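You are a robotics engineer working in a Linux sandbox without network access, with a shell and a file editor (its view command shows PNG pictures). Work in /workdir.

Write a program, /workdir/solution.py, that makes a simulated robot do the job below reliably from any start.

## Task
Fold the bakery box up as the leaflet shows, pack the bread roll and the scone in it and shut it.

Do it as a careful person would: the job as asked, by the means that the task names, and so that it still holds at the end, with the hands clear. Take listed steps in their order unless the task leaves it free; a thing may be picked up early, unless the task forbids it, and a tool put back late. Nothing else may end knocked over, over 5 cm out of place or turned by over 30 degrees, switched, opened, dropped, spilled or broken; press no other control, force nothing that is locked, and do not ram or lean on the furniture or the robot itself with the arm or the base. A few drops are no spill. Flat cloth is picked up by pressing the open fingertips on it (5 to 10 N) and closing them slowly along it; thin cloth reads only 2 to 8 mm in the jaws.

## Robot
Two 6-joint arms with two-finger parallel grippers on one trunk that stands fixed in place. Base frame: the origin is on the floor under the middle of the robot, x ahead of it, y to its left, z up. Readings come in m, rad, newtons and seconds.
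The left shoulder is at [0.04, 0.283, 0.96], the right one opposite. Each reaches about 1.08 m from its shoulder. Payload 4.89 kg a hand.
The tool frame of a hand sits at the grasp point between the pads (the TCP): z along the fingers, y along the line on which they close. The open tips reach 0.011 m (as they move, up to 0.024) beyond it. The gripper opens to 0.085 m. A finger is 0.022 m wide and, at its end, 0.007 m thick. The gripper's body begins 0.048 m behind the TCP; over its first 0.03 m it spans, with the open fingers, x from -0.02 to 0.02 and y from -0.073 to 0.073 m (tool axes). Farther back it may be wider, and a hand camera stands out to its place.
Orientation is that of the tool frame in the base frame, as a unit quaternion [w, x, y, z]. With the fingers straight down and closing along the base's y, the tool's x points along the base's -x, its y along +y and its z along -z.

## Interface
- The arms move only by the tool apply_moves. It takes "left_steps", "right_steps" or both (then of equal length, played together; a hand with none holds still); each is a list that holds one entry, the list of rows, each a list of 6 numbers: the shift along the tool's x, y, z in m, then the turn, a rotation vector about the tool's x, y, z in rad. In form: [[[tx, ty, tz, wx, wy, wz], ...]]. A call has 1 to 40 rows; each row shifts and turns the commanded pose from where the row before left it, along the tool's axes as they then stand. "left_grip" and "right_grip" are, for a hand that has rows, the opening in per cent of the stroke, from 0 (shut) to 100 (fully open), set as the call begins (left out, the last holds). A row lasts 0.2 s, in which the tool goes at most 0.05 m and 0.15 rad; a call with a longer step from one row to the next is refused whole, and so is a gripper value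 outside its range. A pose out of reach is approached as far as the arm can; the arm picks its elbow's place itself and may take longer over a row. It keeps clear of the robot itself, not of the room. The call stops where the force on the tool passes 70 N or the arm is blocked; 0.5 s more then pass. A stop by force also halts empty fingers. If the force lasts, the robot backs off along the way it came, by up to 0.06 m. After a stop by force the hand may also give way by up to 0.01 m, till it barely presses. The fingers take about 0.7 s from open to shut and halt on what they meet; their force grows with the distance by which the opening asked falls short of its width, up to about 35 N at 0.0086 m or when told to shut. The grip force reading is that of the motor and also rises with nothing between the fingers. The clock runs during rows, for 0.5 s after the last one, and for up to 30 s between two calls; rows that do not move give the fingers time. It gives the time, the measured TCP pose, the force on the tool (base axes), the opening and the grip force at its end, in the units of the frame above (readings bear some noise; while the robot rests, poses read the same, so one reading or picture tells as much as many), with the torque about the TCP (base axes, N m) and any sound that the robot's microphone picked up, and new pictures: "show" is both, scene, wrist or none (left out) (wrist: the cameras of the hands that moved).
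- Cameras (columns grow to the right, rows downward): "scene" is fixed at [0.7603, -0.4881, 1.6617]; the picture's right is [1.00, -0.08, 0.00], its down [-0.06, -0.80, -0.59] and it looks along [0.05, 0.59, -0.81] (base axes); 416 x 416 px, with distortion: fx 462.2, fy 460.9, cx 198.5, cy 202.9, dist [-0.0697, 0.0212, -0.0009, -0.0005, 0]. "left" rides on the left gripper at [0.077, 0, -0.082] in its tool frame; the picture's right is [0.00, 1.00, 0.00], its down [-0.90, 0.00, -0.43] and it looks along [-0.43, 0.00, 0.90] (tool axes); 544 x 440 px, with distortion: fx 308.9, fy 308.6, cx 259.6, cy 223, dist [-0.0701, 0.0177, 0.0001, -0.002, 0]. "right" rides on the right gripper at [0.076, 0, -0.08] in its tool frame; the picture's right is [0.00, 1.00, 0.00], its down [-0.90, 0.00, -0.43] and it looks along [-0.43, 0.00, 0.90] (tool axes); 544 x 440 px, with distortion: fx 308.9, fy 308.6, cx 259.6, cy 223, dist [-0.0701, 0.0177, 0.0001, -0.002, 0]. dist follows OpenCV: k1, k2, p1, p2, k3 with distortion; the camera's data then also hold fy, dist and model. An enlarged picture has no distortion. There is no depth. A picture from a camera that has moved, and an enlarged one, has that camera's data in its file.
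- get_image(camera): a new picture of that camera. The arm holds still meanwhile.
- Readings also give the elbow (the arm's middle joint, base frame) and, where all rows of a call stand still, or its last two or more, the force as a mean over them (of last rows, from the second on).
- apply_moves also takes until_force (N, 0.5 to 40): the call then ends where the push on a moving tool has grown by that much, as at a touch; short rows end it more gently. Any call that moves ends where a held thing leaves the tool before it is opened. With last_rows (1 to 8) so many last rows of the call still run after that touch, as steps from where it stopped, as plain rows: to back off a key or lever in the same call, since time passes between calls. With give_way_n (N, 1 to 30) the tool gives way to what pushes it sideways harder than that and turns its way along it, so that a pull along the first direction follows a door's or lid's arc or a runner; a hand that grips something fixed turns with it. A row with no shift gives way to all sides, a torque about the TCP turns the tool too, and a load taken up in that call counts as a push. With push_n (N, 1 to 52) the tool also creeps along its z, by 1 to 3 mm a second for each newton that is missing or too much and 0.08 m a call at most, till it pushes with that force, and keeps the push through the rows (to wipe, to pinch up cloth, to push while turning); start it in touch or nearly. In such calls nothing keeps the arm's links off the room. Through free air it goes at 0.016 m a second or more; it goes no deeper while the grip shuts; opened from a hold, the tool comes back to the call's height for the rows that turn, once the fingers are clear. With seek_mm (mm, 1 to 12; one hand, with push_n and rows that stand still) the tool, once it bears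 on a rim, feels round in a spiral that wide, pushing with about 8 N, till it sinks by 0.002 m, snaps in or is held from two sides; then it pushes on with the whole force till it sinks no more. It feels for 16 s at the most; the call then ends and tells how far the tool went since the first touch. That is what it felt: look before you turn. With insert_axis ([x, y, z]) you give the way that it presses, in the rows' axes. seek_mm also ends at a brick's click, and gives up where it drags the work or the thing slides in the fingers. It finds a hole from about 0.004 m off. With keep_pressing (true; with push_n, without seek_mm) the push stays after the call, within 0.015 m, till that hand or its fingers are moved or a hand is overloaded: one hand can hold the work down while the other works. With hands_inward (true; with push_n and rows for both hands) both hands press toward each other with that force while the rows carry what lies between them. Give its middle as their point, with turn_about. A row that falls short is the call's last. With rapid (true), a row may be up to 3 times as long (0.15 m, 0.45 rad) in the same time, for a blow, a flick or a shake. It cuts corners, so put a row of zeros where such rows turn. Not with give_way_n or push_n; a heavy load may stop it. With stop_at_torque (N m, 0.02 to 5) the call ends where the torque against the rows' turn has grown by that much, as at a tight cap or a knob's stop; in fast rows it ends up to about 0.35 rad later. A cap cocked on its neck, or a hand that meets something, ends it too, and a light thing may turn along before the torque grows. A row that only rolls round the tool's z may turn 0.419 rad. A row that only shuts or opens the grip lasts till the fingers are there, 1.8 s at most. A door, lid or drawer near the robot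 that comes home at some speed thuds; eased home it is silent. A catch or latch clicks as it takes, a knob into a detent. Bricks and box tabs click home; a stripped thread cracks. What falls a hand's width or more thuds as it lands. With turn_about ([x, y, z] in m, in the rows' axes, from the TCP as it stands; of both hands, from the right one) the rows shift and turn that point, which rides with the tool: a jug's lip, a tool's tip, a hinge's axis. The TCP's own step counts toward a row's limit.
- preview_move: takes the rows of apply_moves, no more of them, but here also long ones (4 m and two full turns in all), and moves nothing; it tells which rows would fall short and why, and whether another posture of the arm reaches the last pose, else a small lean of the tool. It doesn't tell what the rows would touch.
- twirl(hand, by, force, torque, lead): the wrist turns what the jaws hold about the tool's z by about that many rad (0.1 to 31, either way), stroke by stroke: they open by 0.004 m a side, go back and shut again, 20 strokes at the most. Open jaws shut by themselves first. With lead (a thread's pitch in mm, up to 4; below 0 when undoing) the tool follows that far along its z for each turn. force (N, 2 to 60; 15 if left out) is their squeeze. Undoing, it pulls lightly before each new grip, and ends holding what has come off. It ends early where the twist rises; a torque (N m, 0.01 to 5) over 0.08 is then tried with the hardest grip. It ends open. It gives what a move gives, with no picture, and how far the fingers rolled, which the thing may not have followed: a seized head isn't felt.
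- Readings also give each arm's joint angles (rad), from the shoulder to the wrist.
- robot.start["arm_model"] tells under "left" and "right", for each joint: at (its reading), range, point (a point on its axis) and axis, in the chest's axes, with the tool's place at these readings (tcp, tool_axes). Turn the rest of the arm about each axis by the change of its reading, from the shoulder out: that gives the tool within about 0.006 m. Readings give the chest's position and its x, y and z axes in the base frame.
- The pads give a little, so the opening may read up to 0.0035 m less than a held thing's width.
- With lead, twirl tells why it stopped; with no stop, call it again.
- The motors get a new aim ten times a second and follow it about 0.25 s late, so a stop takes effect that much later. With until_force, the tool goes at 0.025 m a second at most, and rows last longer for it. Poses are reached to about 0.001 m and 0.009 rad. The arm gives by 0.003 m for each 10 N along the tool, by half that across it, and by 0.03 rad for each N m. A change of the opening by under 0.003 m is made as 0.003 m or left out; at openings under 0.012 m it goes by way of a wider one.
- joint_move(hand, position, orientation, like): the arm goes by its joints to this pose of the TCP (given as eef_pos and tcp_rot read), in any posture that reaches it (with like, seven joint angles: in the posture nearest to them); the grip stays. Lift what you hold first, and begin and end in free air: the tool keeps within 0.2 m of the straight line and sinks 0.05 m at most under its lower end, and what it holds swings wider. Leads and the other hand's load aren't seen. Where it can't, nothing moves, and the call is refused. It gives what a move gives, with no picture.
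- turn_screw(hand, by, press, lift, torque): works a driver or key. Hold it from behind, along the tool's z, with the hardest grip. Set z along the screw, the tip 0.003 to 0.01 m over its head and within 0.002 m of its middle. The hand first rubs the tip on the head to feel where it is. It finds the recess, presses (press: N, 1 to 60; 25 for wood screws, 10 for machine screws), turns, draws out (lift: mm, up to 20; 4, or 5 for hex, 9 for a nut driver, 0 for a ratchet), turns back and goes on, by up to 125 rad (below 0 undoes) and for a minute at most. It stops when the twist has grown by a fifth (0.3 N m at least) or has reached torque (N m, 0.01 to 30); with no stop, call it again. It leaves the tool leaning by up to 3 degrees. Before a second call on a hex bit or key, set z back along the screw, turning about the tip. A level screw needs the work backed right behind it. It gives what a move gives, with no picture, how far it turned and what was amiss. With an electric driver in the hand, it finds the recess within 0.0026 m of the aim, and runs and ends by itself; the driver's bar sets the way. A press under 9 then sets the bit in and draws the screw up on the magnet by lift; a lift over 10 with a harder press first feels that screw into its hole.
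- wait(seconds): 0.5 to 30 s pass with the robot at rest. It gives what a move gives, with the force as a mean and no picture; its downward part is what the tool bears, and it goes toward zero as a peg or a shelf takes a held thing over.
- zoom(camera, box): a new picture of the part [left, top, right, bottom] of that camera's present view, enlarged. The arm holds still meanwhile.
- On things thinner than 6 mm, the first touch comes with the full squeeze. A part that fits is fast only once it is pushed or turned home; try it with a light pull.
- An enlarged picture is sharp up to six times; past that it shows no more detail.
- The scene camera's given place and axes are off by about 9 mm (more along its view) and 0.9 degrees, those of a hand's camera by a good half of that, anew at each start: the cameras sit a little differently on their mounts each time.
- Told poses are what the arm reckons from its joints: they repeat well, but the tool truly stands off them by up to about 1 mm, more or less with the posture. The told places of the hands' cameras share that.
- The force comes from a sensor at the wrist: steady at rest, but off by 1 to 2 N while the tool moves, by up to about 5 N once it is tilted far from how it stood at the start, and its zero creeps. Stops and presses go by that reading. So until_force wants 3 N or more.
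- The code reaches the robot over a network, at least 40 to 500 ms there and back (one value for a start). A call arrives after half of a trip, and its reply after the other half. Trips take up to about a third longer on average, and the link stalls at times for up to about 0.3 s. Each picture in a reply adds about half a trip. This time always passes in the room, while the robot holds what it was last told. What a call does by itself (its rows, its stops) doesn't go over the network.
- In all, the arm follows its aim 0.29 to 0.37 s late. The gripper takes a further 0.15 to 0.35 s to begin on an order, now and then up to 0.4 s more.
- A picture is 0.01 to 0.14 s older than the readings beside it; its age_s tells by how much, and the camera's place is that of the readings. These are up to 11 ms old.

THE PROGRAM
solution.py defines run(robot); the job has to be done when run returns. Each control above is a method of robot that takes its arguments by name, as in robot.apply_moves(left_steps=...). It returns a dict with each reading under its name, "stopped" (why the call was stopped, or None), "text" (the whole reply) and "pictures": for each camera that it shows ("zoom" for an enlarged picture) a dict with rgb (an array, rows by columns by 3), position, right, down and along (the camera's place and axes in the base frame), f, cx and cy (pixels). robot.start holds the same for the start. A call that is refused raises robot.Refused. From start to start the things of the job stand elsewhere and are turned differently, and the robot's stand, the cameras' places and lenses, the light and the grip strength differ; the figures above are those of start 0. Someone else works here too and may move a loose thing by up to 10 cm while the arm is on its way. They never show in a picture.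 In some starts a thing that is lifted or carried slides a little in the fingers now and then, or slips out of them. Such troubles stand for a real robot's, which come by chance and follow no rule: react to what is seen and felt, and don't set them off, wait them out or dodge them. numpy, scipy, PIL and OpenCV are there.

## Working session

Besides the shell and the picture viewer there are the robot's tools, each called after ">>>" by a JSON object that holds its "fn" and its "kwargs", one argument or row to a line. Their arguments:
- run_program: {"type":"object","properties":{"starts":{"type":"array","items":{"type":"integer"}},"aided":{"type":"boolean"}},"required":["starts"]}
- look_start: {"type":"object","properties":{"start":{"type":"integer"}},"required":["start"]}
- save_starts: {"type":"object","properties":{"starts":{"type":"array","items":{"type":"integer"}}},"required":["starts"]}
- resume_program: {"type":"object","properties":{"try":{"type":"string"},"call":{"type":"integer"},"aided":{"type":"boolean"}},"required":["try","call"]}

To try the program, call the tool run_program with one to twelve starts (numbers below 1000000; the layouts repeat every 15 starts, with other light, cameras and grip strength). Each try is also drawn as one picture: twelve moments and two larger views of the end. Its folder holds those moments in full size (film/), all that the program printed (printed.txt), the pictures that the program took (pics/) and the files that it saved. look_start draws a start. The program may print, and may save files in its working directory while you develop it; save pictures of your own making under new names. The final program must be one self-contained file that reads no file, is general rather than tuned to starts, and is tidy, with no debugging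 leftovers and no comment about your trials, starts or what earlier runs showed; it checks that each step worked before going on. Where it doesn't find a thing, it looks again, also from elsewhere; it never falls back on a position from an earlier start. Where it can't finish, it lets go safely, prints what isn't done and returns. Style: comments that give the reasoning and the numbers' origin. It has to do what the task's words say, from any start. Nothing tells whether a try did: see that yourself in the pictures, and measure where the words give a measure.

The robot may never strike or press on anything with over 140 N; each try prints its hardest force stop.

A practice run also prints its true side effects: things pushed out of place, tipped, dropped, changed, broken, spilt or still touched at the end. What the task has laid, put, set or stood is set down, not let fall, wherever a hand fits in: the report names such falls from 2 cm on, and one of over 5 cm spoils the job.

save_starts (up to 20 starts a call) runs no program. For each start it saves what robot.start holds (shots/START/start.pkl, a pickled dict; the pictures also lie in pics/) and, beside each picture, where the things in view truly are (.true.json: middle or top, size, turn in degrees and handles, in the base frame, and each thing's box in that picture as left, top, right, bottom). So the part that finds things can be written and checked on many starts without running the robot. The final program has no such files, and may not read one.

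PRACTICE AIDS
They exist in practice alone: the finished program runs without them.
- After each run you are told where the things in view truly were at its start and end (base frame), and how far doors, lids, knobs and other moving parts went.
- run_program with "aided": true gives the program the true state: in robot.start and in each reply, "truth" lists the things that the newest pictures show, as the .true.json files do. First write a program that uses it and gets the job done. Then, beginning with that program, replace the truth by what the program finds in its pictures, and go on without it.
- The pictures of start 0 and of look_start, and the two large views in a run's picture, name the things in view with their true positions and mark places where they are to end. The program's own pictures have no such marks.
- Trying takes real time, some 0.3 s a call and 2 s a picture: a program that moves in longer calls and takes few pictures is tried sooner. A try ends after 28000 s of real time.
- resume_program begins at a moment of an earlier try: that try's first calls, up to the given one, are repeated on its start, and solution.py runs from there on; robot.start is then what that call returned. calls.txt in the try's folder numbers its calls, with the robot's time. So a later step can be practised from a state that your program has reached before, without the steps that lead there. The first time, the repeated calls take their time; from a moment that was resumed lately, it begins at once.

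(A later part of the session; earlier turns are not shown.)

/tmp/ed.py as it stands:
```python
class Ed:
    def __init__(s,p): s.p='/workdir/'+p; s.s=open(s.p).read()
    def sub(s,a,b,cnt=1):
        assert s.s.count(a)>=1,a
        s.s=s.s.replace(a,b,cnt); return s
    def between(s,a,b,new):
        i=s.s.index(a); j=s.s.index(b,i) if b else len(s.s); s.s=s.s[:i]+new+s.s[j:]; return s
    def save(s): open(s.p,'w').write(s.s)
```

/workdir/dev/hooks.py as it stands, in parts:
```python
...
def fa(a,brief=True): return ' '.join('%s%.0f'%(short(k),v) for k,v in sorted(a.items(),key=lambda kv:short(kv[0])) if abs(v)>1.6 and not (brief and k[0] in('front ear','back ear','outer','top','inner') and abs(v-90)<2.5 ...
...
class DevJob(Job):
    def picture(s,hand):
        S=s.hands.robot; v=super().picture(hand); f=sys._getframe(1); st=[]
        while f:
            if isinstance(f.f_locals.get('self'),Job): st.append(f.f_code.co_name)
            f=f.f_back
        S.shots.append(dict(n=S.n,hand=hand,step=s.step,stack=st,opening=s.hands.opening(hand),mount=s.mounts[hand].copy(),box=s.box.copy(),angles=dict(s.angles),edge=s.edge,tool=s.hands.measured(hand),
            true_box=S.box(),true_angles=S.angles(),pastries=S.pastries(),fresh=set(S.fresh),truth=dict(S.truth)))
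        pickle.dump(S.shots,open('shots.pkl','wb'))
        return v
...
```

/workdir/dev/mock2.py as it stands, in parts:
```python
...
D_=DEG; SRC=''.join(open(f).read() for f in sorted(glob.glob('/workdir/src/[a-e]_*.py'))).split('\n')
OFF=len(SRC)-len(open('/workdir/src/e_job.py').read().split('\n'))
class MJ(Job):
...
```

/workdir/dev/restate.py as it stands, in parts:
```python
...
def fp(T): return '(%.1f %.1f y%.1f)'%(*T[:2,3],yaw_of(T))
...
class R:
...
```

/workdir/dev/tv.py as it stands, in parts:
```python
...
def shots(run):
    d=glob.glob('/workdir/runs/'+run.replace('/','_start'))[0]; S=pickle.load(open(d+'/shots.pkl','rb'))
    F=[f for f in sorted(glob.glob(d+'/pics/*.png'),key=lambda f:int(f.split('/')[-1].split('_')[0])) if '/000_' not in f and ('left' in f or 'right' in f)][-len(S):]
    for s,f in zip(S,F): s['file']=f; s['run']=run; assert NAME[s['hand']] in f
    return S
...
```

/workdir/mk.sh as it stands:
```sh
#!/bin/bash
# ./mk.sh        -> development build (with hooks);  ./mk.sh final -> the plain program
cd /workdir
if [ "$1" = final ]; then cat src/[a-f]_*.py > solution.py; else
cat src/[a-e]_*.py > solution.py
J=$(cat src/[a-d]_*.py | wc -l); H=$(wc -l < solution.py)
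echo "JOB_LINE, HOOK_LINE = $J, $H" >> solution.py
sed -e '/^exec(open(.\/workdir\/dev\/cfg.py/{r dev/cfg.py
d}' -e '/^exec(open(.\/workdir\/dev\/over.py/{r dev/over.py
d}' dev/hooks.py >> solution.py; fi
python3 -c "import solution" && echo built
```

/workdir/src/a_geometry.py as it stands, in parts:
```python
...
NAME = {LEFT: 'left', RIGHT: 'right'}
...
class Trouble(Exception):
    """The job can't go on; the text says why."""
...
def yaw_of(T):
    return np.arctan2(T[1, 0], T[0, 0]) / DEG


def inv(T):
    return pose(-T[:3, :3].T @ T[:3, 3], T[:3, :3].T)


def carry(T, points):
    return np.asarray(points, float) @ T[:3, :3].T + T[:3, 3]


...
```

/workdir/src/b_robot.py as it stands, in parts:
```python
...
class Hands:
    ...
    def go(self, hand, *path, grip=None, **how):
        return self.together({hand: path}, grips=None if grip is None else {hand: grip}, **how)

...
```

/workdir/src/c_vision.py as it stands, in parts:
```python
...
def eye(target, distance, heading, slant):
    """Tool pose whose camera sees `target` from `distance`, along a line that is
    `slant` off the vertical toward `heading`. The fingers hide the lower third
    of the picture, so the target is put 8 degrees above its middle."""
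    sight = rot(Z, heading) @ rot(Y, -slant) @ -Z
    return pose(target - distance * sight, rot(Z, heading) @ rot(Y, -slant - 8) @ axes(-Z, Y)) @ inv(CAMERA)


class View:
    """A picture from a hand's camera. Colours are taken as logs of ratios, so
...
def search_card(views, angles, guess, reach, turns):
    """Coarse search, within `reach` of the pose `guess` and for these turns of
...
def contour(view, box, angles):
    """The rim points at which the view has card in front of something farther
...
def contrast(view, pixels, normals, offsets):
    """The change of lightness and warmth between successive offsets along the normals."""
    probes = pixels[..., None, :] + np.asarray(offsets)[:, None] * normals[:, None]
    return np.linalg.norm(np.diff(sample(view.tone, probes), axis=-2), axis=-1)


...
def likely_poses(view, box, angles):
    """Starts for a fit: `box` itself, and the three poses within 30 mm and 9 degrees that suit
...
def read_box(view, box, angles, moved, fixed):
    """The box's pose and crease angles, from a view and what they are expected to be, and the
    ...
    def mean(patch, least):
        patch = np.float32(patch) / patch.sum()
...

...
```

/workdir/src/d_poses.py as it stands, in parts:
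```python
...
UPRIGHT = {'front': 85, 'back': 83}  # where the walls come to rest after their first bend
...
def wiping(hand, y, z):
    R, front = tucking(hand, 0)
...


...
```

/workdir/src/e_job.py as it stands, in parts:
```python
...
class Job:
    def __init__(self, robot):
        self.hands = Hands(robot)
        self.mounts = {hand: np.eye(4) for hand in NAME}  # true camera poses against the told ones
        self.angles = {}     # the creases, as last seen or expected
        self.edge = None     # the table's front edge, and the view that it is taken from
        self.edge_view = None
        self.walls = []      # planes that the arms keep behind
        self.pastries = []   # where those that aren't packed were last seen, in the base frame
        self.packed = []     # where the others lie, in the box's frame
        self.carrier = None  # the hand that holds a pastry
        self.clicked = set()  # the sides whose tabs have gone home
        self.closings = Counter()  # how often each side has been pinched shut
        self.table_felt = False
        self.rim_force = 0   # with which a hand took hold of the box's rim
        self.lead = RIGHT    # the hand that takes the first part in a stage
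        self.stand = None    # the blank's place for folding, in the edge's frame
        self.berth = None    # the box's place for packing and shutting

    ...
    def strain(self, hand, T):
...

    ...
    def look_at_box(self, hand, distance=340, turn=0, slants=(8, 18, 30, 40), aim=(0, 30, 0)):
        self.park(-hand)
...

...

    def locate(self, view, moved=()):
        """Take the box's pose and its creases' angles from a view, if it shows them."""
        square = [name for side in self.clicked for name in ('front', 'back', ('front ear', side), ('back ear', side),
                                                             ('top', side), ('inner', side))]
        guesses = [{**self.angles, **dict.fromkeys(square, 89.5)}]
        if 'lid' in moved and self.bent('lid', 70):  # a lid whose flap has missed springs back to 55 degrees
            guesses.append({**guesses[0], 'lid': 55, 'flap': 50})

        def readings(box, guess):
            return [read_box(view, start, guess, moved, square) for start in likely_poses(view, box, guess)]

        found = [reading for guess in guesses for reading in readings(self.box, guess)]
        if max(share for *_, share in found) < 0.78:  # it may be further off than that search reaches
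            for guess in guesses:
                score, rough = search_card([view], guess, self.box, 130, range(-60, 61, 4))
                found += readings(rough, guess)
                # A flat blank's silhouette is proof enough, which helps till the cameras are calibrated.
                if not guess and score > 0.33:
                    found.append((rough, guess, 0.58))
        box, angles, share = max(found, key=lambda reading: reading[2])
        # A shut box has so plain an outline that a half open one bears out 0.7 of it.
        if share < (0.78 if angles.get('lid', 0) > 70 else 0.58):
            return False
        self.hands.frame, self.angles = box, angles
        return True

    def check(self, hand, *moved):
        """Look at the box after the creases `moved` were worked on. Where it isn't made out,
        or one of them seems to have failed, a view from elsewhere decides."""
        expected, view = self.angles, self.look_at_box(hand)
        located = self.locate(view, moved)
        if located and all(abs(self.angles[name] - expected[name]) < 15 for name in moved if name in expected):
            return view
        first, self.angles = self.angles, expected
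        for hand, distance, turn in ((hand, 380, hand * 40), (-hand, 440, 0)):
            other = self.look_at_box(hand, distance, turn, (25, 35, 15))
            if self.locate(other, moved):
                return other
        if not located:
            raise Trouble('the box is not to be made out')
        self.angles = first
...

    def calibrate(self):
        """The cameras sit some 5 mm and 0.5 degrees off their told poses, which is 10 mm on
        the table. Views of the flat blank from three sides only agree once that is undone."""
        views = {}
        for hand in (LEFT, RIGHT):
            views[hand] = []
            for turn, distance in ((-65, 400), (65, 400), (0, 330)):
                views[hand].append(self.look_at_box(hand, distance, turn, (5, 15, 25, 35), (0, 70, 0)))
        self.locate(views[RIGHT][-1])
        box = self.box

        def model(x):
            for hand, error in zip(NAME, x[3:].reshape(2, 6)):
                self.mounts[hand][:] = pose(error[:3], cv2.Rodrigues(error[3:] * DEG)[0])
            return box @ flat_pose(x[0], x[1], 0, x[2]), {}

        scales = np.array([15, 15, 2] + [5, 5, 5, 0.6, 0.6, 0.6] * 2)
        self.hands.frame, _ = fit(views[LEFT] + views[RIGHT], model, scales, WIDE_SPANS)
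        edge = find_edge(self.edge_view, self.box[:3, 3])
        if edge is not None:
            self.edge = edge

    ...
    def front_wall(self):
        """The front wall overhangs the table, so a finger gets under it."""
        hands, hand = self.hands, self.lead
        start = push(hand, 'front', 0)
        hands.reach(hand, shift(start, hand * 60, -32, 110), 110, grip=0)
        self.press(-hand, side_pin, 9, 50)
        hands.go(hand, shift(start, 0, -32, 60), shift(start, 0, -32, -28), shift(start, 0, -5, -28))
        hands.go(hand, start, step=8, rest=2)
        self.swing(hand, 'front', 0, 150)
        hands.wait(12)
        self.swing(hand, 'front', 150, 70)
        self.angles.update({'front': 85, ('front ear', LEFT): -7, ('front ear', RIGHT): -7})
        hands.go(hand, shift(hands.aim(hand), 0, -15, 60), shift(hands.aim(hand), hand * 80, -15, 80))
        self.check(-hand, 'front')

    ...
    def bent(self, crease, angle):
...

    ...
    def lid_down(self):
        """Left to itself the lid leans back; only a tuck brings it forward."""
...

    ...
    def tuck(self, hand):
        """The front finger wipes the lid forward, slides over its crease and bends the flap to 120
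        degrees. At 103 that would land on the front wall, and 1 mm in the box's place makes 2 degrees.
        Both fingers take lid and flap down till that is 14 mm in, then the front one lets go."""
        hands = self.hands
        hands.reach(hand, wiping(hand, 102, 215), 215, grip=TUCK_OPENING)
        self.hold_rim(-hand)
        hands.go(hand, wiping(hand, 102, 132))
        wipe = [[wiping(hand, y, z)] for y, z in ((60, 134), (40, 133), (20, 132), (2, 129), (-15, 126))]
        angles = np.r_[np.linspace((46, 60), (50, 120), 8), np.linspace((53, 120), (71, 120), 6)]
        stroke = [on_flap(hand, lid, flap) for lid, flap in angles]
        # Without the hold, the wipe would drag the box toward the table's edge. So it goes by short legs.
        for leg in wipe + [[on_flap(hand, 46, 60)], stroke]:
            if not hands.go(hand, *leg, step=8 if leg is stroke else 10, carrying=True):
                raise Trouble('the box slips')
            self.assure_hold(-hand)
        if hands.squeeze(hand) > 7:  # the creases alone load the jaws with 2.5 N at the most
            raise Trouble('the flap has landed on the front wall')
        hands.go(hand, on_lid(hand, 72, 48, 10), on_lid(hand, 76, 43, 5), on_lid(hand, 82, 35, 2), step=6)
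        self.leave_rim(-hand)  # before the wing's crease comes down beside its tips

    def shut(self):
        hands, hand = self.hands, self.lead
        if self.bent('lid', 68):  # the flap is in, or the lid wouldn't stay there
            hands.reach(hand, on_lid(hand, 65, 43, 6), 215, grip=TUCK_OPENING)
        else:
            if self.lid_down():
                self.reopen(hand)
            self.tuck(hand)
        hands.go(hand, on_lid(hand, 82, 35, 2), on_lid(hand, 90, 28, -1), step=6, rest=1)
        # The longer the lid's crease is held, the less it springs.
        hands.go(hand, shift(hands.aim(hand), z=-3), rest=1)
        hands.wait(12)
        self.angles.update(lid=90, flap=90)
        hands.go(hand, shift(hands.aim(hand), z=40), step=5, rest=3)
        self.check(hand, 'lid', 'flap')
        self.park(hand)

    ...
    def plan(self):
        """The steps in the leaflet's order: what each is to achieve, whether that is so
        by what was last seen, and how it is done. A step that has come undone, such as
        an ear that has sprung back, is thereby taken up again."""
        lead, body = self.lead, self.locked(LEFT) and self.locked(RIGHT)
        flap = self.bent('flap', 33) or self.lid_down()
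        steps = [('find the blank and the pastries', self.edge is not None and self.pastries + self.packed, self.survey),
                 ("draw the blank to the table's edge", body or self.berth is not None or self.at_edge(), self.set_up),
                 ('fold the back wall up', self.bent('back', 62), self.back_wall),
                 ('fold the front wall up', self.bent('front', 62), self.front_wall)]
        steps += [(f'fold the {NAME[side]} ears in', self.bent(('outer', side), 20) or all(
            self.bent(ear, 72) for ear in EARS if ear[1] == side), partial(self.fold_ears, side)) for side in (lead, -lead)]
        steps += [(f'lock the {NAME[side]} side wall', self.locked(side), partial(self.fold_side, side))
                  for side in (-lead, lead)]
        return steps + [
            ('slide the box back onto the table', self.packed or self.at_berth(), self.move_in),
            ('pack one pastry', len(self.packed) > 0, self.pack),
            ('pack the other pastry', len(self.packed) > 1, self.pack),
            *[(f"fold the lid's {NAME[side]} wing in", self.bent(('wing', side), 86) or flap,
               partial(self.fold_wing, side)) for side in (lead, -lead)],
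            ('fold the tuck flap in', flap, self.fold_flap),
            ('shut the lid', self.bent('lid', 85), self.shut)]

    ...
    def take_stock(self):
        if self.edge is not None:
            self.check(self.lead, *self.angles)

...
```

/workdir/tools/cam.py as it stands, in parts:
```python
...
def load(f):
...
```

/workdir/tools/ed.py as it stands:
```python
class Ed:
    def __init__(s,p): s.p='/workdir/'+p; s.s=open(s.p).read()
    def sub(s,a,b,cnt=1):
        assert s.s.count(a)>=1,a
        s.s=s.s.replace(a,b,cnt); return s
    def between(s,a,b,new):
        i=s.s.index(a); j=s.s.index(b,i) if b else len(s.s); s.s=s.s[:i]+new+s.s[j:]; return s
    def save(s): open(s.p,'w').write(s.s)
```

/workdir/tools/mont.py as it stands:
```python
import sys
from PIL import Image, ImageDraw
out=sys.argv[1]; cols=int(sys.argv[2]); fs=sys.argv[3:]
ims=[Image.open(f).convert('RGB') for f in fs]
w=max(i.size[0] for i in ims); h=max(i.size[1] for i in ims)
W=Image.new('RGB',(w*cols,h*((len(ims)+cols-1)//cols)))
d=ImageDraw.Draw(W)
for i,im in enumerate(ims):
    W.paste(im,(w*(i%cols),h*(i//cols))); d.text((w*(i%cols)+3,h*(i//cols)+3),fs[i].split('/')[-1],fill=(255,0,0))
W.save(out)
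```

```bash
cd /workdir && cp -r src /tmp/src_070 && python3 - <<'E'
import sys; sys.path.insert(0,'tools')
from ed import Ed
e=Ed('src/e_job.py')
e.sub("""        self.rim_force = 0   # with which a hand took hold of the box's rim
""","""        self.rim_force = 0   # with which a hand took hold of the box's rim
        self.pressed_home = False  # the lid, since the last tuck
""")
e.between("    def locate(self, view, moved=()):","    def calibrate(self):",'''    def locate(self, view, moved=()):
        """Take the box's pose and its creases' angles from a view, if it shows them."""
        kinds = ('front ear', 'back ear', 'top', 'inner') + ('outer',) * self.lid_down()
        square = [name for side in self.clicked for name in (*UPRIGHT, *[(kind, side) for kind in kinds])]
        guess = {**self.angles, **dict.fromkeys(square, 89.5)}
        guesses = [(guess, moved)]
        if self.lid_down():
            # A lid whose flap has missed springs back to 55 degrees. One whose flap
            # is in stays where it is, and the front wall sets the flap's angle.
            guesses = [({**guess, 'lid': 55, 'flap': 52}, moved)] + [
                ({**guess, 'lid': lid, 'flap': 144 - 0.6 * lid}, ()) for lid in (66, 74, 82, 90)]

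        def readings(box, guess, moved):
            return [read_box(view, start, guess, moved, square) for start in likely_poses(view, box, guess)]

        found = [reading for guess in guesses for reading in readings(self.box, *guess)]
        if max(share for *_, share in found) < 0.78:  # it may be further off than that search reaches
            for guess, moved in guesses:
                score, rough = search_card([view], guess, self.box, 130, range(-60, 61, 4))
                found += readings(rough, guess, moved)
                # A flat blank's silhouette is proof enough, which helps till the cameras are calibrated.
                if not guess and score > 0.33:
                    found.append((rough, guess, 0.58))
        box, angles, share = max(found, key=lambda reading: reading[2])
        # A shut box has so plain an outline that a half open one bears out 0.7 of it.
        if share < (0.78 if angles.get('lid', 0) > 62 else 0.58):
            return False
        self.hands.frame, self.angles = box, angles
        return True

    def check(self, hand, *moved):
        """Look at the box after the creases `moved` were worked on. Where it isn't made out,
        or one of them seems to have failed, a view from elsewhere decides."""
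        sights = [(hand,), (hand, 380, hand * 40, (25, 35, 15)), (-hand, 440, 0, (25, 35, 15))]
        if self.lid_down():  # from above, a lid that is ajar looks like a shut one
            sights = [(side, 340, side * 70, (55, 45, 35)) for side in (hand, -hand)] + sights[1:2]
        expected, view = self.angles, self.look_at_box(*sights[0])
        located = self.locate(view, moved)
        if located and all(abs(self.angles[name] - expected[name]) < 15 for name in moved if name in expected):
            return view
        first, self.angles = self.angles, expected
        for sight in sights[1:]:
            other = self.look_at_box(*sight)
            if self.locate(other, moved):
                return other
        if not located:
            raise Trouble('the box is not to be made out')
        self.angles = first
        return view

''')
e.sub("""        hands.go(hand, wiping(hand, 102, 132))
        wipe =""","""        hands.go(hand, wiping(hand, 102, 132))
        self.angles.update(lid=55, flap=52)  # should the tuck break off
        wipe =""")
e.sub("""        hands, hand = self.hands, self.lead
        if self.bent('lid', 68):  # the flap is in, or the lid wouldn't stay there
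""","""        hands, hand = self.hands, self.lead
        self.pressed_home = False
        if self.bent('lid', 62) and self.bent('flap', 80):  # only inside the box does the flap stay so far bent
""")
e.sub("""        self.angles.update(lid=90, flap=90)
""","""        self.angles.update(lid=90, flap=90)
        self.pressed_home = True
""")
e.sub("('shut the lid', self.bent('lid', 85), self.shut)]","('shut the lid', self.pressed_home and self.bent('lid', 85) and self.bent('flap', 80), self.shut)]")
e.sub("self.check(self.lead, *self.angles)","self.check(self.lead, *(('lid', 'flap') if self.lid_down() else self.angles))")
e.save()
E
grep -n "UPRIGHT =" src/*.py; grep -n "LID_UP =" src/*.py
cat > /tmp/v3.py <<'E'
exec(open('/workdir/dev/restate.py').read())
for d in sorted(glob.glob('/workdir/runs/067_*'))+sorted(glob.glob('/workdir/runs/057_*'))+sorted(glob.glob('/workdir/runs/054_*')):
    ST=pickle.load(open(d+'/states.pkl','rb')); st=dict(ST[-1]['state'])
    J=Job(R(14)); J.hands.__dict__.update(st.pop('H')); [J.hands.arm[h].__dict__.update(x) for h,x in st.pop('arms').items()]; J.__dict__.update(st)
    o=f"{d[14:]} L{int(d.split('start')[1])%15} {fp(J.box)} lead{J.lead} "
    for hand in (J.lead,-J.lead):
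        heading=yaw_of(J.box)+90+hand*70; target=carry(J.box,(0,30,0))
        opts=[(h,s) for s in (55,45,35) for h in (0,hand*30)]
        poses=[eye(target,340,heading+h,s) for h,s in opts]
        c=[J.strain(hand,p) for p in poses]
        b=min(range(6),key=lambda i:c[i]+0.5*i/6); T=inv(J.box)@poses[b]
        o+=f"| {opts[b]} s{c[b]:.2f} tcp{T[:3,3].round()} "
    print(o)
E
python3 /tmp/v3.py
```

```text
src/d_poses.py:9:UPRIGHT = {'front': 85, 'back': 83}  # where the walls come to rest after their first bend
src/d_poses.py:11:LID_UP = {'back': 90, 'lid': 0}      # the lid, while it is held
067_start128 L8 (671.8 -35.6 y-91.3) lead1 | (0, 55) s0.00 tcp[157. -27. 177.] | (0, 55) s0.00 tcp[-157.  -27.  177.] 
067_start152 L2 (614.8 -19.3 y-90.5) lead1 | (0, 55) s0.00 tcp[157. -27. 177.] | (0, 55) s0.00 tcp[-157.  -27.  177.] 
067_start166 L1 (603.1 31.9 y-90.0) lead1 | (0, 55) s0.00 tcp[157. -27. 177.] | (0, 55) s0.00 tcp[-157.  -27.  177.] 
067_start180 L0 (645.5 108.4 y-64.3) lead-1 | (0, 55) s0.00 tcp[-157.  -27.  177.] | (0, 55) s0.00 tcp[157. -27. 177.] 
067_start182 L2 (617.4 -46.3 y-86.5) lead1 | (0, 55) s0.00 tcp[157. -27. 177.] | (0, 55) s0.00 tcp[-157.  -27.  177.] 
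067_start184 L4 (610.4 215.0 y-65.8) lead-1 | (0, 55) s0.00 tcp[-157.  -27.  177.] | (0, 55) s0.00 tcp[157. -27. 177.] 
067_start185 L5 (568.9 -7.5 y-93.3) lead1 | (0, 55) s0.00 tcp[157. -27. 177.] | (0, 55) s0.00 tcp[-157.  -27.  177.] 
067_start187 L7 (677.9 16.5 y-86.4) lead-1 | (0, 55) s0.00 tcp[-157.  -27.  177.] | (0, 55) s0.00 tcp[157. -27. 177.] 
067_start189 L9 (730.4 -74.4 y-92.7) lead1 | (0, 55) s0.00 tcp[157. -27. 177.] | (0, 55) s0.00 tcp[-157.  -27.  177.] 
067_start190 L10 (469.5 15.4 y-91.8) lead1 | (0, 55) s0.00 tcp[157. -27. 177.] | (0, 55) s0.00 tcp[-157.  -27.  177.] 
067_start193 L13 (572.6 -0.4 y-93.8) lead1 | (0, 55) s0.00 tcp[157. -27. 177.] | (0, 55) s0.00 tcp[-157.  -27.  177.] 
067_start194 L14 (476.0 12.5 y-90.7) lead1 | (0, 55) s0.00 tcp[157. -27. 177.] | (0, 55) s0.00 tcp[-157.  -27.  177.] 
057_start150 L0 (664.1 120.2 y-63.7) lead-1 | (0, 55) s0.00 tcp[-157.  -27.  177.] | (0, 55) s0.00 tcp[157. -27. 177.] 
057_start151 L1 (636.2 28.7 y-90.1) lead1 | (0, 55) s0.00 tcp[157. -27. 177.] | (0, 55) s0.00 tcp[-157.  -27.  177.] 
057_start152 L2 (620.5 -22.8 y-89.4) lead1 | (0, 55) s0.00 tcp[157. -27. 177.] | (0, 55) s0.00 tcp[-157.  -27.  177.] 
057_start153 L3 (629.0 -9.2 y-91.4) lead1 | (0, 55) s0.00 tcp[157. -27. 177.] | (0, 55) s0.00 tcp[-157.  -27.  177.] 
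057_start154 L4 (601.2 234.8 y-66.6) lead-1 | (0, 55) s0.00 tcp[-157.  -27.  177.] | (0, 55) s0.00 tcp[157. -27. 177.] 
057_start155 L5 (575.9 37.1 y-89.5) lead1 | (0, 55) s0.00 tcp[157. -27. 177.] | (0, 55) s0.00 tcp[-157.  -27.  177.] 
057_start156 L6 (624.8 24.3 y-89.9) lead1 | (0, 55) s0.00 tcp[157. -27. 177.] | (0, 55) s0.00 tcp[-157.  -27.  177.] 
057_start158 L8 (654.6 -20.5 y-87.0) lead1 | (0, 55) s0.00 tcp[157. -27. 177.] | (0, 55) s0.00 tcp[-157.  -27.  177.] 
057_start159 L9 (731.6 -45.1 y-93.0) lead1 | (0, 55) s0.00 tcp[157. -27. 177.] | (0, 55) s0.00 tcp[-157.  -27.  177.] 
057_start161 L11 (461.4 16.2 y-88.2) lead1 | (0, 55) s0.00 tcp[157. -27. 177.] | (0, 55) s0.00 tcp[-157.  -27.  177.] 
057_start162 L12 (486.3 38.3 y-90.4) lead1 | (0, 55) s0.00 tcp[157. -27. 177.] | (0, 55) s0.00 tcp[-157.  -27.  177.] 
057_start163 L13 (577.1 23.8 y-88.8) lead1 | (0, 55) s0.00 tcp[157. -27. 177.] | (0, 55) s0.00 tcp[-157.  -27.  177.] 
054_start135 L0 (651.9 118.9 y-64.5) lead-1 | (0, 55) s0.00 tcp[-157.  -27.  177.] | (0, 55) s0.00 tcp[157. -27. 177.] 
054_start136 L1 (626.0 9.1 y-89.3) lead1 | (0, 55) s0.00 tcp[157. -27. 177.] | (0, 55) s0.00 tcp[-157.  -27.  177.] 
054_start137 L2 (642.7 -44.5 y-90.9) lead1 | (0, 55) s0.00 tcp[157. -27. 177.] | (0, 55) s0.00 tcp[-157.  -27.  177.] 
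054_start138 L3 (630.8 -1.4 y-91.7) lead1 | (0, 55) s0.00 tcp[157. -27. 177.] | (0, 55) s0.00 tcp[-157.  -27.  177.] 
054_start139 L4 (608.8 217.1 y-67.8) lead-1 | (0, 55) s0.00 tcp[-157.  -27.  177.] | (0, 55) s0.00 tcp[157. -27. 177.] 
054_start140 L5 (578.8 38.2 y-88.7) lead1 | (0, 55) s0.00 tcp[157. -27. 177.] | (0, 55) s0.00 tcp[-157.  -27.  177.] 
054_start141 L6 (572.2 -22.9 y-88.2) lead1 | (0, 55) s0.00 tcp[157. -27. 177.] | (0, 55) s0.00 tcp[-157.  -27.  177.] 
054_start142 L7 (677.1 24.6 y-85.6) lead-1 | (0, 55) s0.00 tcp[-157.  -27.  177.] | (0, 55) s0.00 tcp[157. -27. 177.] 
054_start144 L9 (733.9 -56.1 y-90.5) lead1 | (0, 55) s0.00 tcp[157. -27. 177.] | (0, 55) s0.00 tcp[-157.  -27.  177.] 
054_start145 L10 (478.4 16.6 y-90.4) lead1 | (0, 55) s0.00 tcp[157. -27. 177.] | (0, 55) s0.00 tcp[-157.  -27.  177.] 
054_start146 L11 (485.3 -3.6 y-91.2) lead1 | (0, 55) s0.00 tcp[157. -27. 177.] | (0, 55) s0.00 tcp[-157.  -27.  177.] 
054_start149 L14 (476.7 -11.4 y-90.1) lead1 | (0, 55) s0.00 tcp[157. -27. 177.] | (0, 55) s0.00 tcp[-157.  -27.  177.] 
```

```bash
cd /workdir && cat > dev/cfg.py <<'E'
LAST=99
def CUT(J,S,cuts=[10,12,14]):
    go=J.hands.go
    def cut(hand,*path,**how):
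        if len(path)==14 and how.get('carrying') and cuts:
            n=cuts.pop(0); go(hand,*path[:n],**how); print('cut at',n,fa(S.angles())); return False
        return go(hand,*path,**how)
    J.hands.go=cut
RESUMES={976:("058/166",CUT)}
E
./mk.sh
```

```text
built
```

>>> {"fn": "resume_program", "kwargs": {
  "try": "058_start166",
  "call": 420,
  "aided": true
}}

```text
start 166: the program ran to its end; ended at 1594 s after 162 calls; force stops 0; side effects: none; picture: runs/071_start166/film.png
truly, at the start (base frame, m): bakery box middle [0.695, 0.02, 0.741], turned -72.0 degrees; bread roll middle [0.788, -0.329, 0.768], turned 14.0 degrees; bakery box inside top [0.698, 0.021, 0.742], turned -72.0 degrees; scone middle [0.881, -0.305, 0.768], turned 14.0 degrees; bakery box left wall top middle [0.651, 0.15, 0.741], turned to -0.0 degrees (shut 90.0, open 0.0); bakery box left inner wall middle [0.642, 0.177, 0.741], turned to -0.0 degrees (shut 90.0, open 0.0); bakery box left outer wall middle [0.661, 0.122, 0.741], turned to -0.0 degrees (shut 90.0, open 0.0); bakery box left front ear middle [0.591, 0.091, 0.741], turned to -0.0 degrees (shut 90.0, open 0.0); bakery box left back ear middle [0.735, 0.139, 0.741], turned to 0.0 degrees (shut 90.0, open 0.0); bakery box front wall middle [0.621, -0.005, 0.741], turned to 0.0 degrees (shut 90.0, open 0.0); bakery box back wall middle [0.769, 0.044, 0.741], turned to -0.0 degrees (shut 90.0, open 0.0); bakery box left lid wing middle [0.814, 0.157, 0.741], turned to 0.0 degrees (shut 90.0, open 0.0); bakery box lid middle [0.842, 0.068, 0.741], turned to -0.0 degrees (shut 90.0, open 0.0); bakery box right front ear middle [0.654, -0.1, 0.741], turned to -0.0 degrees (shut 90.0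, open 0.0); bakery box right outer wall middle [0.729, -0.083, 0.741], turned to -0.0 degrees (shut 90.0, open 0.0); bakery box right back ear middle [0.799, -0.052, 0.741], turned to 0.0 degrees (shut 90.0, open 0.0)
truly, at the end (base frame, m): bakery box left wall top middle [0.616, 0.098, 0.795], turned to 88.2 degrees (shut 90.0, open 0.0); bakery box left lid wing middle [0.615, 0.092, 0.773], turned to 89.7 degrees (shut 90.0, open 0.0); bakery box left outer wall middle [0.616, 0.1, 0.768], turned to 89.5 degrees (shut 90.0, open 0.0); bakery box left inner wall middle [0.616, 0.095, 0.769], turned to 91.0 degrees (shut 90.0, open 0.0); bakery box lid middle [0.613, 0.019, 0.793], turned to 90.9 degrees (shut 90.0, open 0.0); bakery box tuck flap middle [0.564, 0.021, 0.767], turned to 88.7 degrees (shut 90.0, open 0.0); bakery box front wall middle [0.562, 0.021, 0.768], turned to 89.2 degrees (shut 90.0, open 0.0); bakery box back wall middle [0.664, 0.017, 0.768], turned to 91.2 degrees (shut 90.0, open 0.0); bakery box right wall top middle [0.61, -0.06, 0.795], turned to 91.3 degrees (shut 90.0, open 0.0); bakery box right lid wing middle [0.61, -0.051, 0.773], turned to 95.2 degrees (shut 90.0, open 0.0); bakery box right inner wall middle [0.61, -0.057, 0.769], turned to 87.9 degrees (shut 90.0, open 0.0); bakery box right outer wall middle [0.61, -0.062, 0.768], turned to 89.5 degrees (shut 90.0, open 0.0); cooling board middle [0.834, -0.317, 0.745], turned -76.0 degrees
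truly, parts that move: bakery box left wall top turns from 90 (shut) to 0 (open) degrees: -0 at the start, -0 to 88.2 on the way, 88.2 at the end; bakery box left inner wall turns from 90 (shut) to 0 (open) degrees: -0 at the start, -0 to 91.1 on the way, 91 at the end; bakery box left outer wall turns from 90 (shut) to 0 (open) degrees: -0 at the start, -0 to 90.4 on the way, 89.5 at the end; bakery box left front ear turns from 90 (shut) to 0 (open) degrees: -0 at the start, -0 to -0 on the way, -0 at the end; bakery box left back ear turns from 90 (shut) to 0 (open) degrees: 0 at the start, 0 to 0 on the way, 0 at the end; bakery box front wall turns from 90 (shut) to 0 (open) degrees: 0 at the start, 0 to 90.6 on the way, 89.2 at the end; bakery box back wall turns from 90 (shut) to 0 (open) degrees: -0 at the start, -0 to 91.4 on the way, 91.2 at the end; bakery box left lid wing turns from 90 (shut) to 0 (open) degrees: 0 at the start, 0 to 89.7 on the way, 89.7 at the end
resumed True
cut at 10 B89 F91 flap117 lid55 lw90 rw95
Trouble at "shut the lid": the box slips
look: shut the lid call 429 B90 F90 flap52 lid55 lw88 rw95 | true B90 F90 flap64 lid17 lw90 rw95
again: shut the lid call 442 B90 F90 flap62 lid19 lw89 rw97 | true B90 F90 flap64 lid17 lw90 rw95
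cut at 12 B91 F90 flap116 lid61 lw90 rw95
Trouble at "shut the lid": the box slips
look: shut the lid call 476 B90 F90 flap52 lid55 lw90 rw95 | true B91 F90 flap66 lid23 lw90 rw95
again: shut the lid call 489 B90 F90 flap63 lid26 lw91 rw95 | true B91 F90 flap66 lid23 lw90 rw95
cut at 14 B91 F90 flap118 lid68 lw90 rw95
Trouble at "shut the lid": the box slips
look: shut the lid call 524 B90 F90 flap52 lid55 lw89 rw96 | true B91 F90 flap104 lid67 lw90 rw95
again: shut the lid call 537 B90 F90 flap103 lid69 lw89 rw96 | true B91 F90 flap104 lid67 lw90 rw95
ALL DONE t=1594 B91 F89 flap89 lid91 lw90 rw95
```

```bash
cd /workdir && grep -n "# locate\|PIC\|=====" runs/071_start166/trace.txt | cut -c1-230; ls runs/071_start166/pics | grep png | tr '\n' ' '; python3 tools/mont.py /tmp/m71.png 3 $(ls runs/071_start166/pics/*.png | tail -9)
```

```text
1:===== 14 shut the lid 
18:411 1128 PIC look_at_box:50>look:45>picture:35 | B89 F91 flap46 lid-5 lw90 rw95 637 56 760; 634 3 760;
19:  # locate True q0.90 err (-1.0 4.8 0.0 y0.7) lbe90/999 rbe90/999 lfe90/999 rfe90/999 lid-2/-5 flap43/46
39:===== 14 shut the lid (look)
46:436 1185 PIC look_at_box:50>look:45>picture:35 | B90 F90 flap64 lid17 lw90 rw95 ~ri
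47:  # locate True q0.92 err (-2.2 -1.5 0.0 y-0.3) lbe90/999 rbe90/999 lfe90/999 rfe90/999
53:442 1211 PIC look_at_box:50>look:45>picture:35 | B90 F90 flap64 lid17 lw90 rw95
54:  # locate True q0.96 err (-4.8 1.3 0.0 y-0.1) lbe90/999 rbe90/999 lfe90/999 rfe90/999
56:===== 14 shut the lid 
72:458 1273 PIC look_at_box:50>look:45>picture:35 | B89 F90 flap50 lid-5 lw90 rw95
73:  # locate True q0.83 err (-1.5 0.5 0.0 y-0.1) lbe90/999 rbe90/999 lfe90/999 rfe90/999
93:===== 14 shut the lid (look)
100:483 1331 PIC look_at_box:50>look:45>picture:35 | B91 F90 flap66 lid23 lw90 rw95
101:  # locate True q0.92 err (-3.7 -2.1 0.0 y0.3) lbe90/999 rbe90/999 lfe90/999 rfe90/999
107:489 1356 PIC look_at_box:50>look:45>picture:35 | B91 F90 flap66 lid23 lw90 rw95
108:  # locate True q0.96 err (-4.8 0.6 0.0 y0.4) lbe90/999 rbe90/999 lfe90/999 rfe90/999 lid26/23
110:===== 14 shut the lid 
127:506 1422 PIC look_at_box:50>look:45>picture:35 | B89 F90 flap52 lid-5 lw90 rw95
128:  # locate True q0.85 err (-0.7 -0.1 0.0 y0.3) lbe90/999 rbe90/999 lfe90/999 rfe90/999
148:===== 14 shut the lid (look)
155:531 1479 PIC look_at_box:50>look:45>picture:35 | B91 F90 flap104 lid67 lw90 rw95
156:  # locate True q0.92 err (-3.5 -1.8 0.0 y0.2) lbe90/999 rbe90/999 lfe90/999 rfe90/999
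162:537 1504 PIC look_at_box:50>look:45>picture:35 | B91 F90 flap104 lid67 lw90 rw95
163:  # locate True q0.99 err (-4.2 1.0 0.0 y0.5) lbe90/999 rbe90/999 lfe90/999 rfe90/999
165:===== 14 shut the lid 
178:550 1555 PIC look_at_box:50>look:45>picture:35 | B91 F89 flap89 lid91 lw90 rw95
179:  # locate False q0.40 err (-5.7 12.8 0.0 y2.5) lbe90/999 rbe90/999 lfe90/999 rfe90/999
185:556 1594 PIC look_at_box:50>look:45>picture:35 | B91 F89 flap89 lid91 lw90 rw95
186:  # locate True q0.90 err (-5.2 0.5 0.0 y1.2) lbe90/999 rbe90/999 lfe90/999 rfe90/999
478_right.png 495_right.png 521_right.png 528_left.png 545_right.png 570_right.png 577_left.png 595_right.png 620_right.png 627_left.png 640_right.png 647_left.png 
```

View /tmp/m71.png

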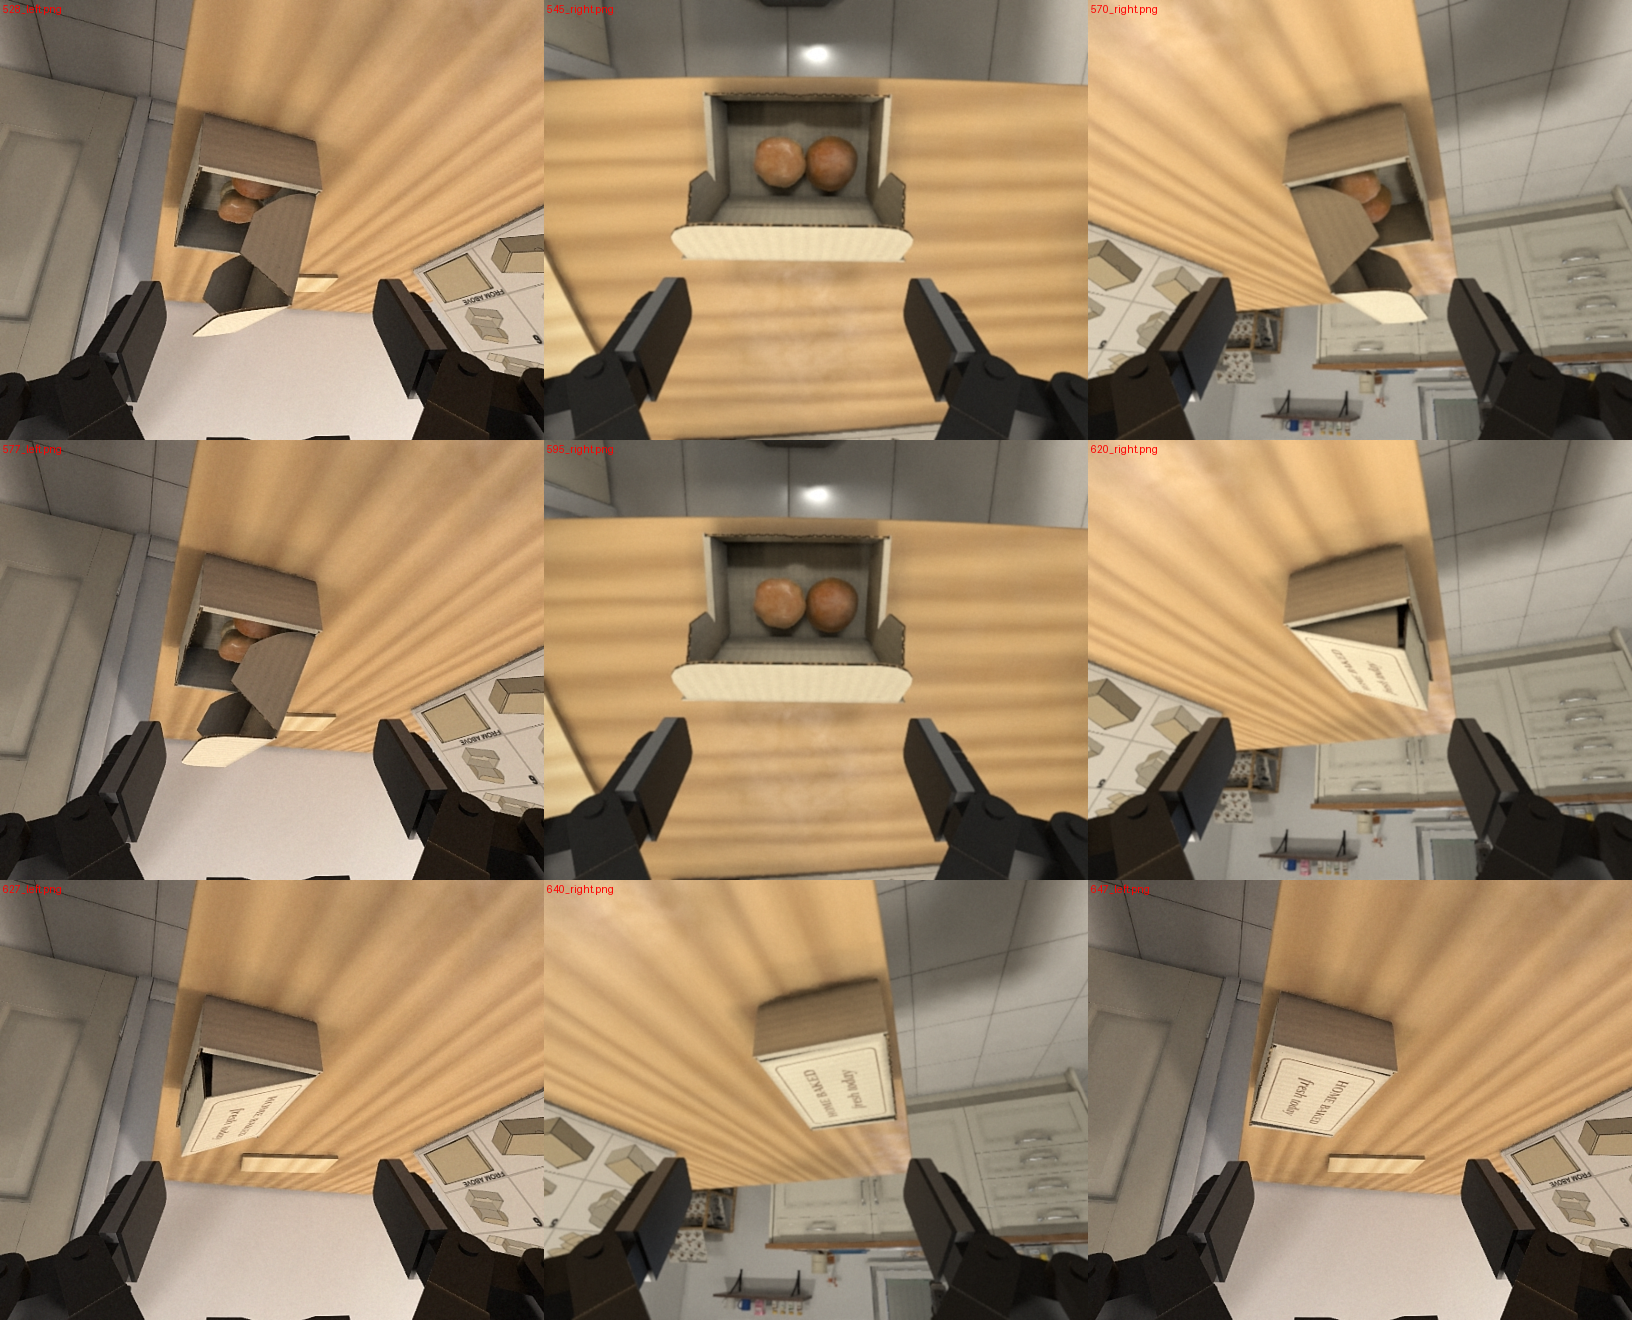

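```bash
cd /workdir && cat > /tmp/v4.py <<'E'
exec(open('/workdir/dev/restate.py').read())
d='/workdir/runs/071_start166'
S=pickle.load(open(d+'/shots.pkl','rb')); pics=sorted(glob.glob(d+'/pics/*.png'))[-len(S):]
square=[name for side in NAME for name in ('front','back',('front ear',side),('back ear',side),('top',side),('inner',side),('outer',side))]
out=[]
for s,p in list(zip(S,pics))[-4:]:
    cam=json.load(open(p.replace('.png','.json'))); cam['rgb']=cv2.imread(p)[:,:,::-1].copy(); v=View(cam,85,s['mount'])
    best=None
    for l,f,mv in [(55,52,('lid','flap'))]+[(lid,144-0.6*lid,()) for lid in (66,74,82,90)]:
        g={**s['angles'],**dict.fromkeys(square,89.5),'lid':l,'flap':f}
        b,a,q=max((read_box(v,st,g,mv,square) for st in likely_poses(v,s['box'],g)),key=lambda r:r[2])
        print(p[-13:],l,fp(inv(s['true_box'])@b),fa(a),'q%.2f'%q)
        if best is None or q>best[2]: best=(b,a,q)
    img=cv2.resize(cv2.imread(p),None,fx=3,fy=3,interpolation=cv2.INTER_CUBIC)
    idx,px,n,w=contour(v,*best[:2]); st=np.clip((contrast(v,px,n,(-2,0,2)).sum(-1)-0.1)/0.15,0,1)
    for (x,y),k in zip(px,st): cv2.circle(img,(int(x*3+1),int(y*3+1)),2,(0,int(255*k),int(255*(1-k))),-1)
    c=(px.mean(0)*3).astype(int); out.append(img[max(0,c[1]-330):max(0,c[1]-330)+660,c[0]-300:c[0]+300])
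cv2.imwrite('/tmp/o.png',np.hstack(out[1:]))
E
python3 /tmp/v4.py
```

```text
620_right.png 55 (-3.5 -1.8 y0.2) lid69 rw96 lw89 flap104 q0.92
620_right.png 66 (-3.5 -1.8 y0.2) lid69 rw96 lw89 flap104 q0.92
620_right.png 74 (-3.5 -1.8 y0.2) lid69 rw96 lw89 flap102 q0.92
620_right.png 82 (-1.2 -1.9 y0.2) lid92 rw96 lw89 flap94 q0.80
620_right.png 90 (-1.3 -1.9 y0.3) lid92 rw96 lw89 flap90 q0.80
/627_left.png 55 (-4.2 1.0 y0.5) lid69 rw96 lw89 flap103 q0.99
/627_left.png 66 (-4.2 1.0 y0.5) lid69 rw96 lw90 flap102 q0.99
/627_left.png 74 (-4.2 1.0 y0.5) lid69 rw96 lw90 flap102 q0.99
/627_left.png 82 (-4.2 1.0 y0.5) lid69 rw96 lw90 flap102 q0.99
/627_left.png 90 (-4.3 0.1 y1.2) lid94 rw96 lw89 flap90 q0.86
640_right.png 55 (3.3 -2.3 y0.2) lid90 rw96 lw89 flap75 q0.69
640_right.png 66 (3.2 -9.7 y2.2) lid70 rw96 lw89 flap98 q0.52
640_right.png 74 (-1.1 -2.3 y-0.2) lid90 rw96 lw89 flap94 q0.73
640_right.png 82 (3.2 -2.3 y-0.2) lid89 rw96 lw89 flap91 q0.66
640_right.png 90 (3.2 -2.3 y-0.2) lid90 rw96 lw89 flap91 q0.67
/647_left.png 55 (-4.9 -0.9 y0.3) lid106 rw96 lw89 flap54 q0.80
/647_left.png 66 (-4.9 0.8 y1.1) lid66 rw96 lw89 flap102 q0.61
/647_left.png 74 (-4.8 1.3 y0.4) lid76 rw96 lw89 flap97 q0.70
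/647_left.png 82 (-5.1 0.4 y1.2) lid92 rw96 lw89 flap93 q0.90
/647_left.png 90 (-5.2 0.5 y1.2) lid92 rw96 lw89 flap91 q0.90
```

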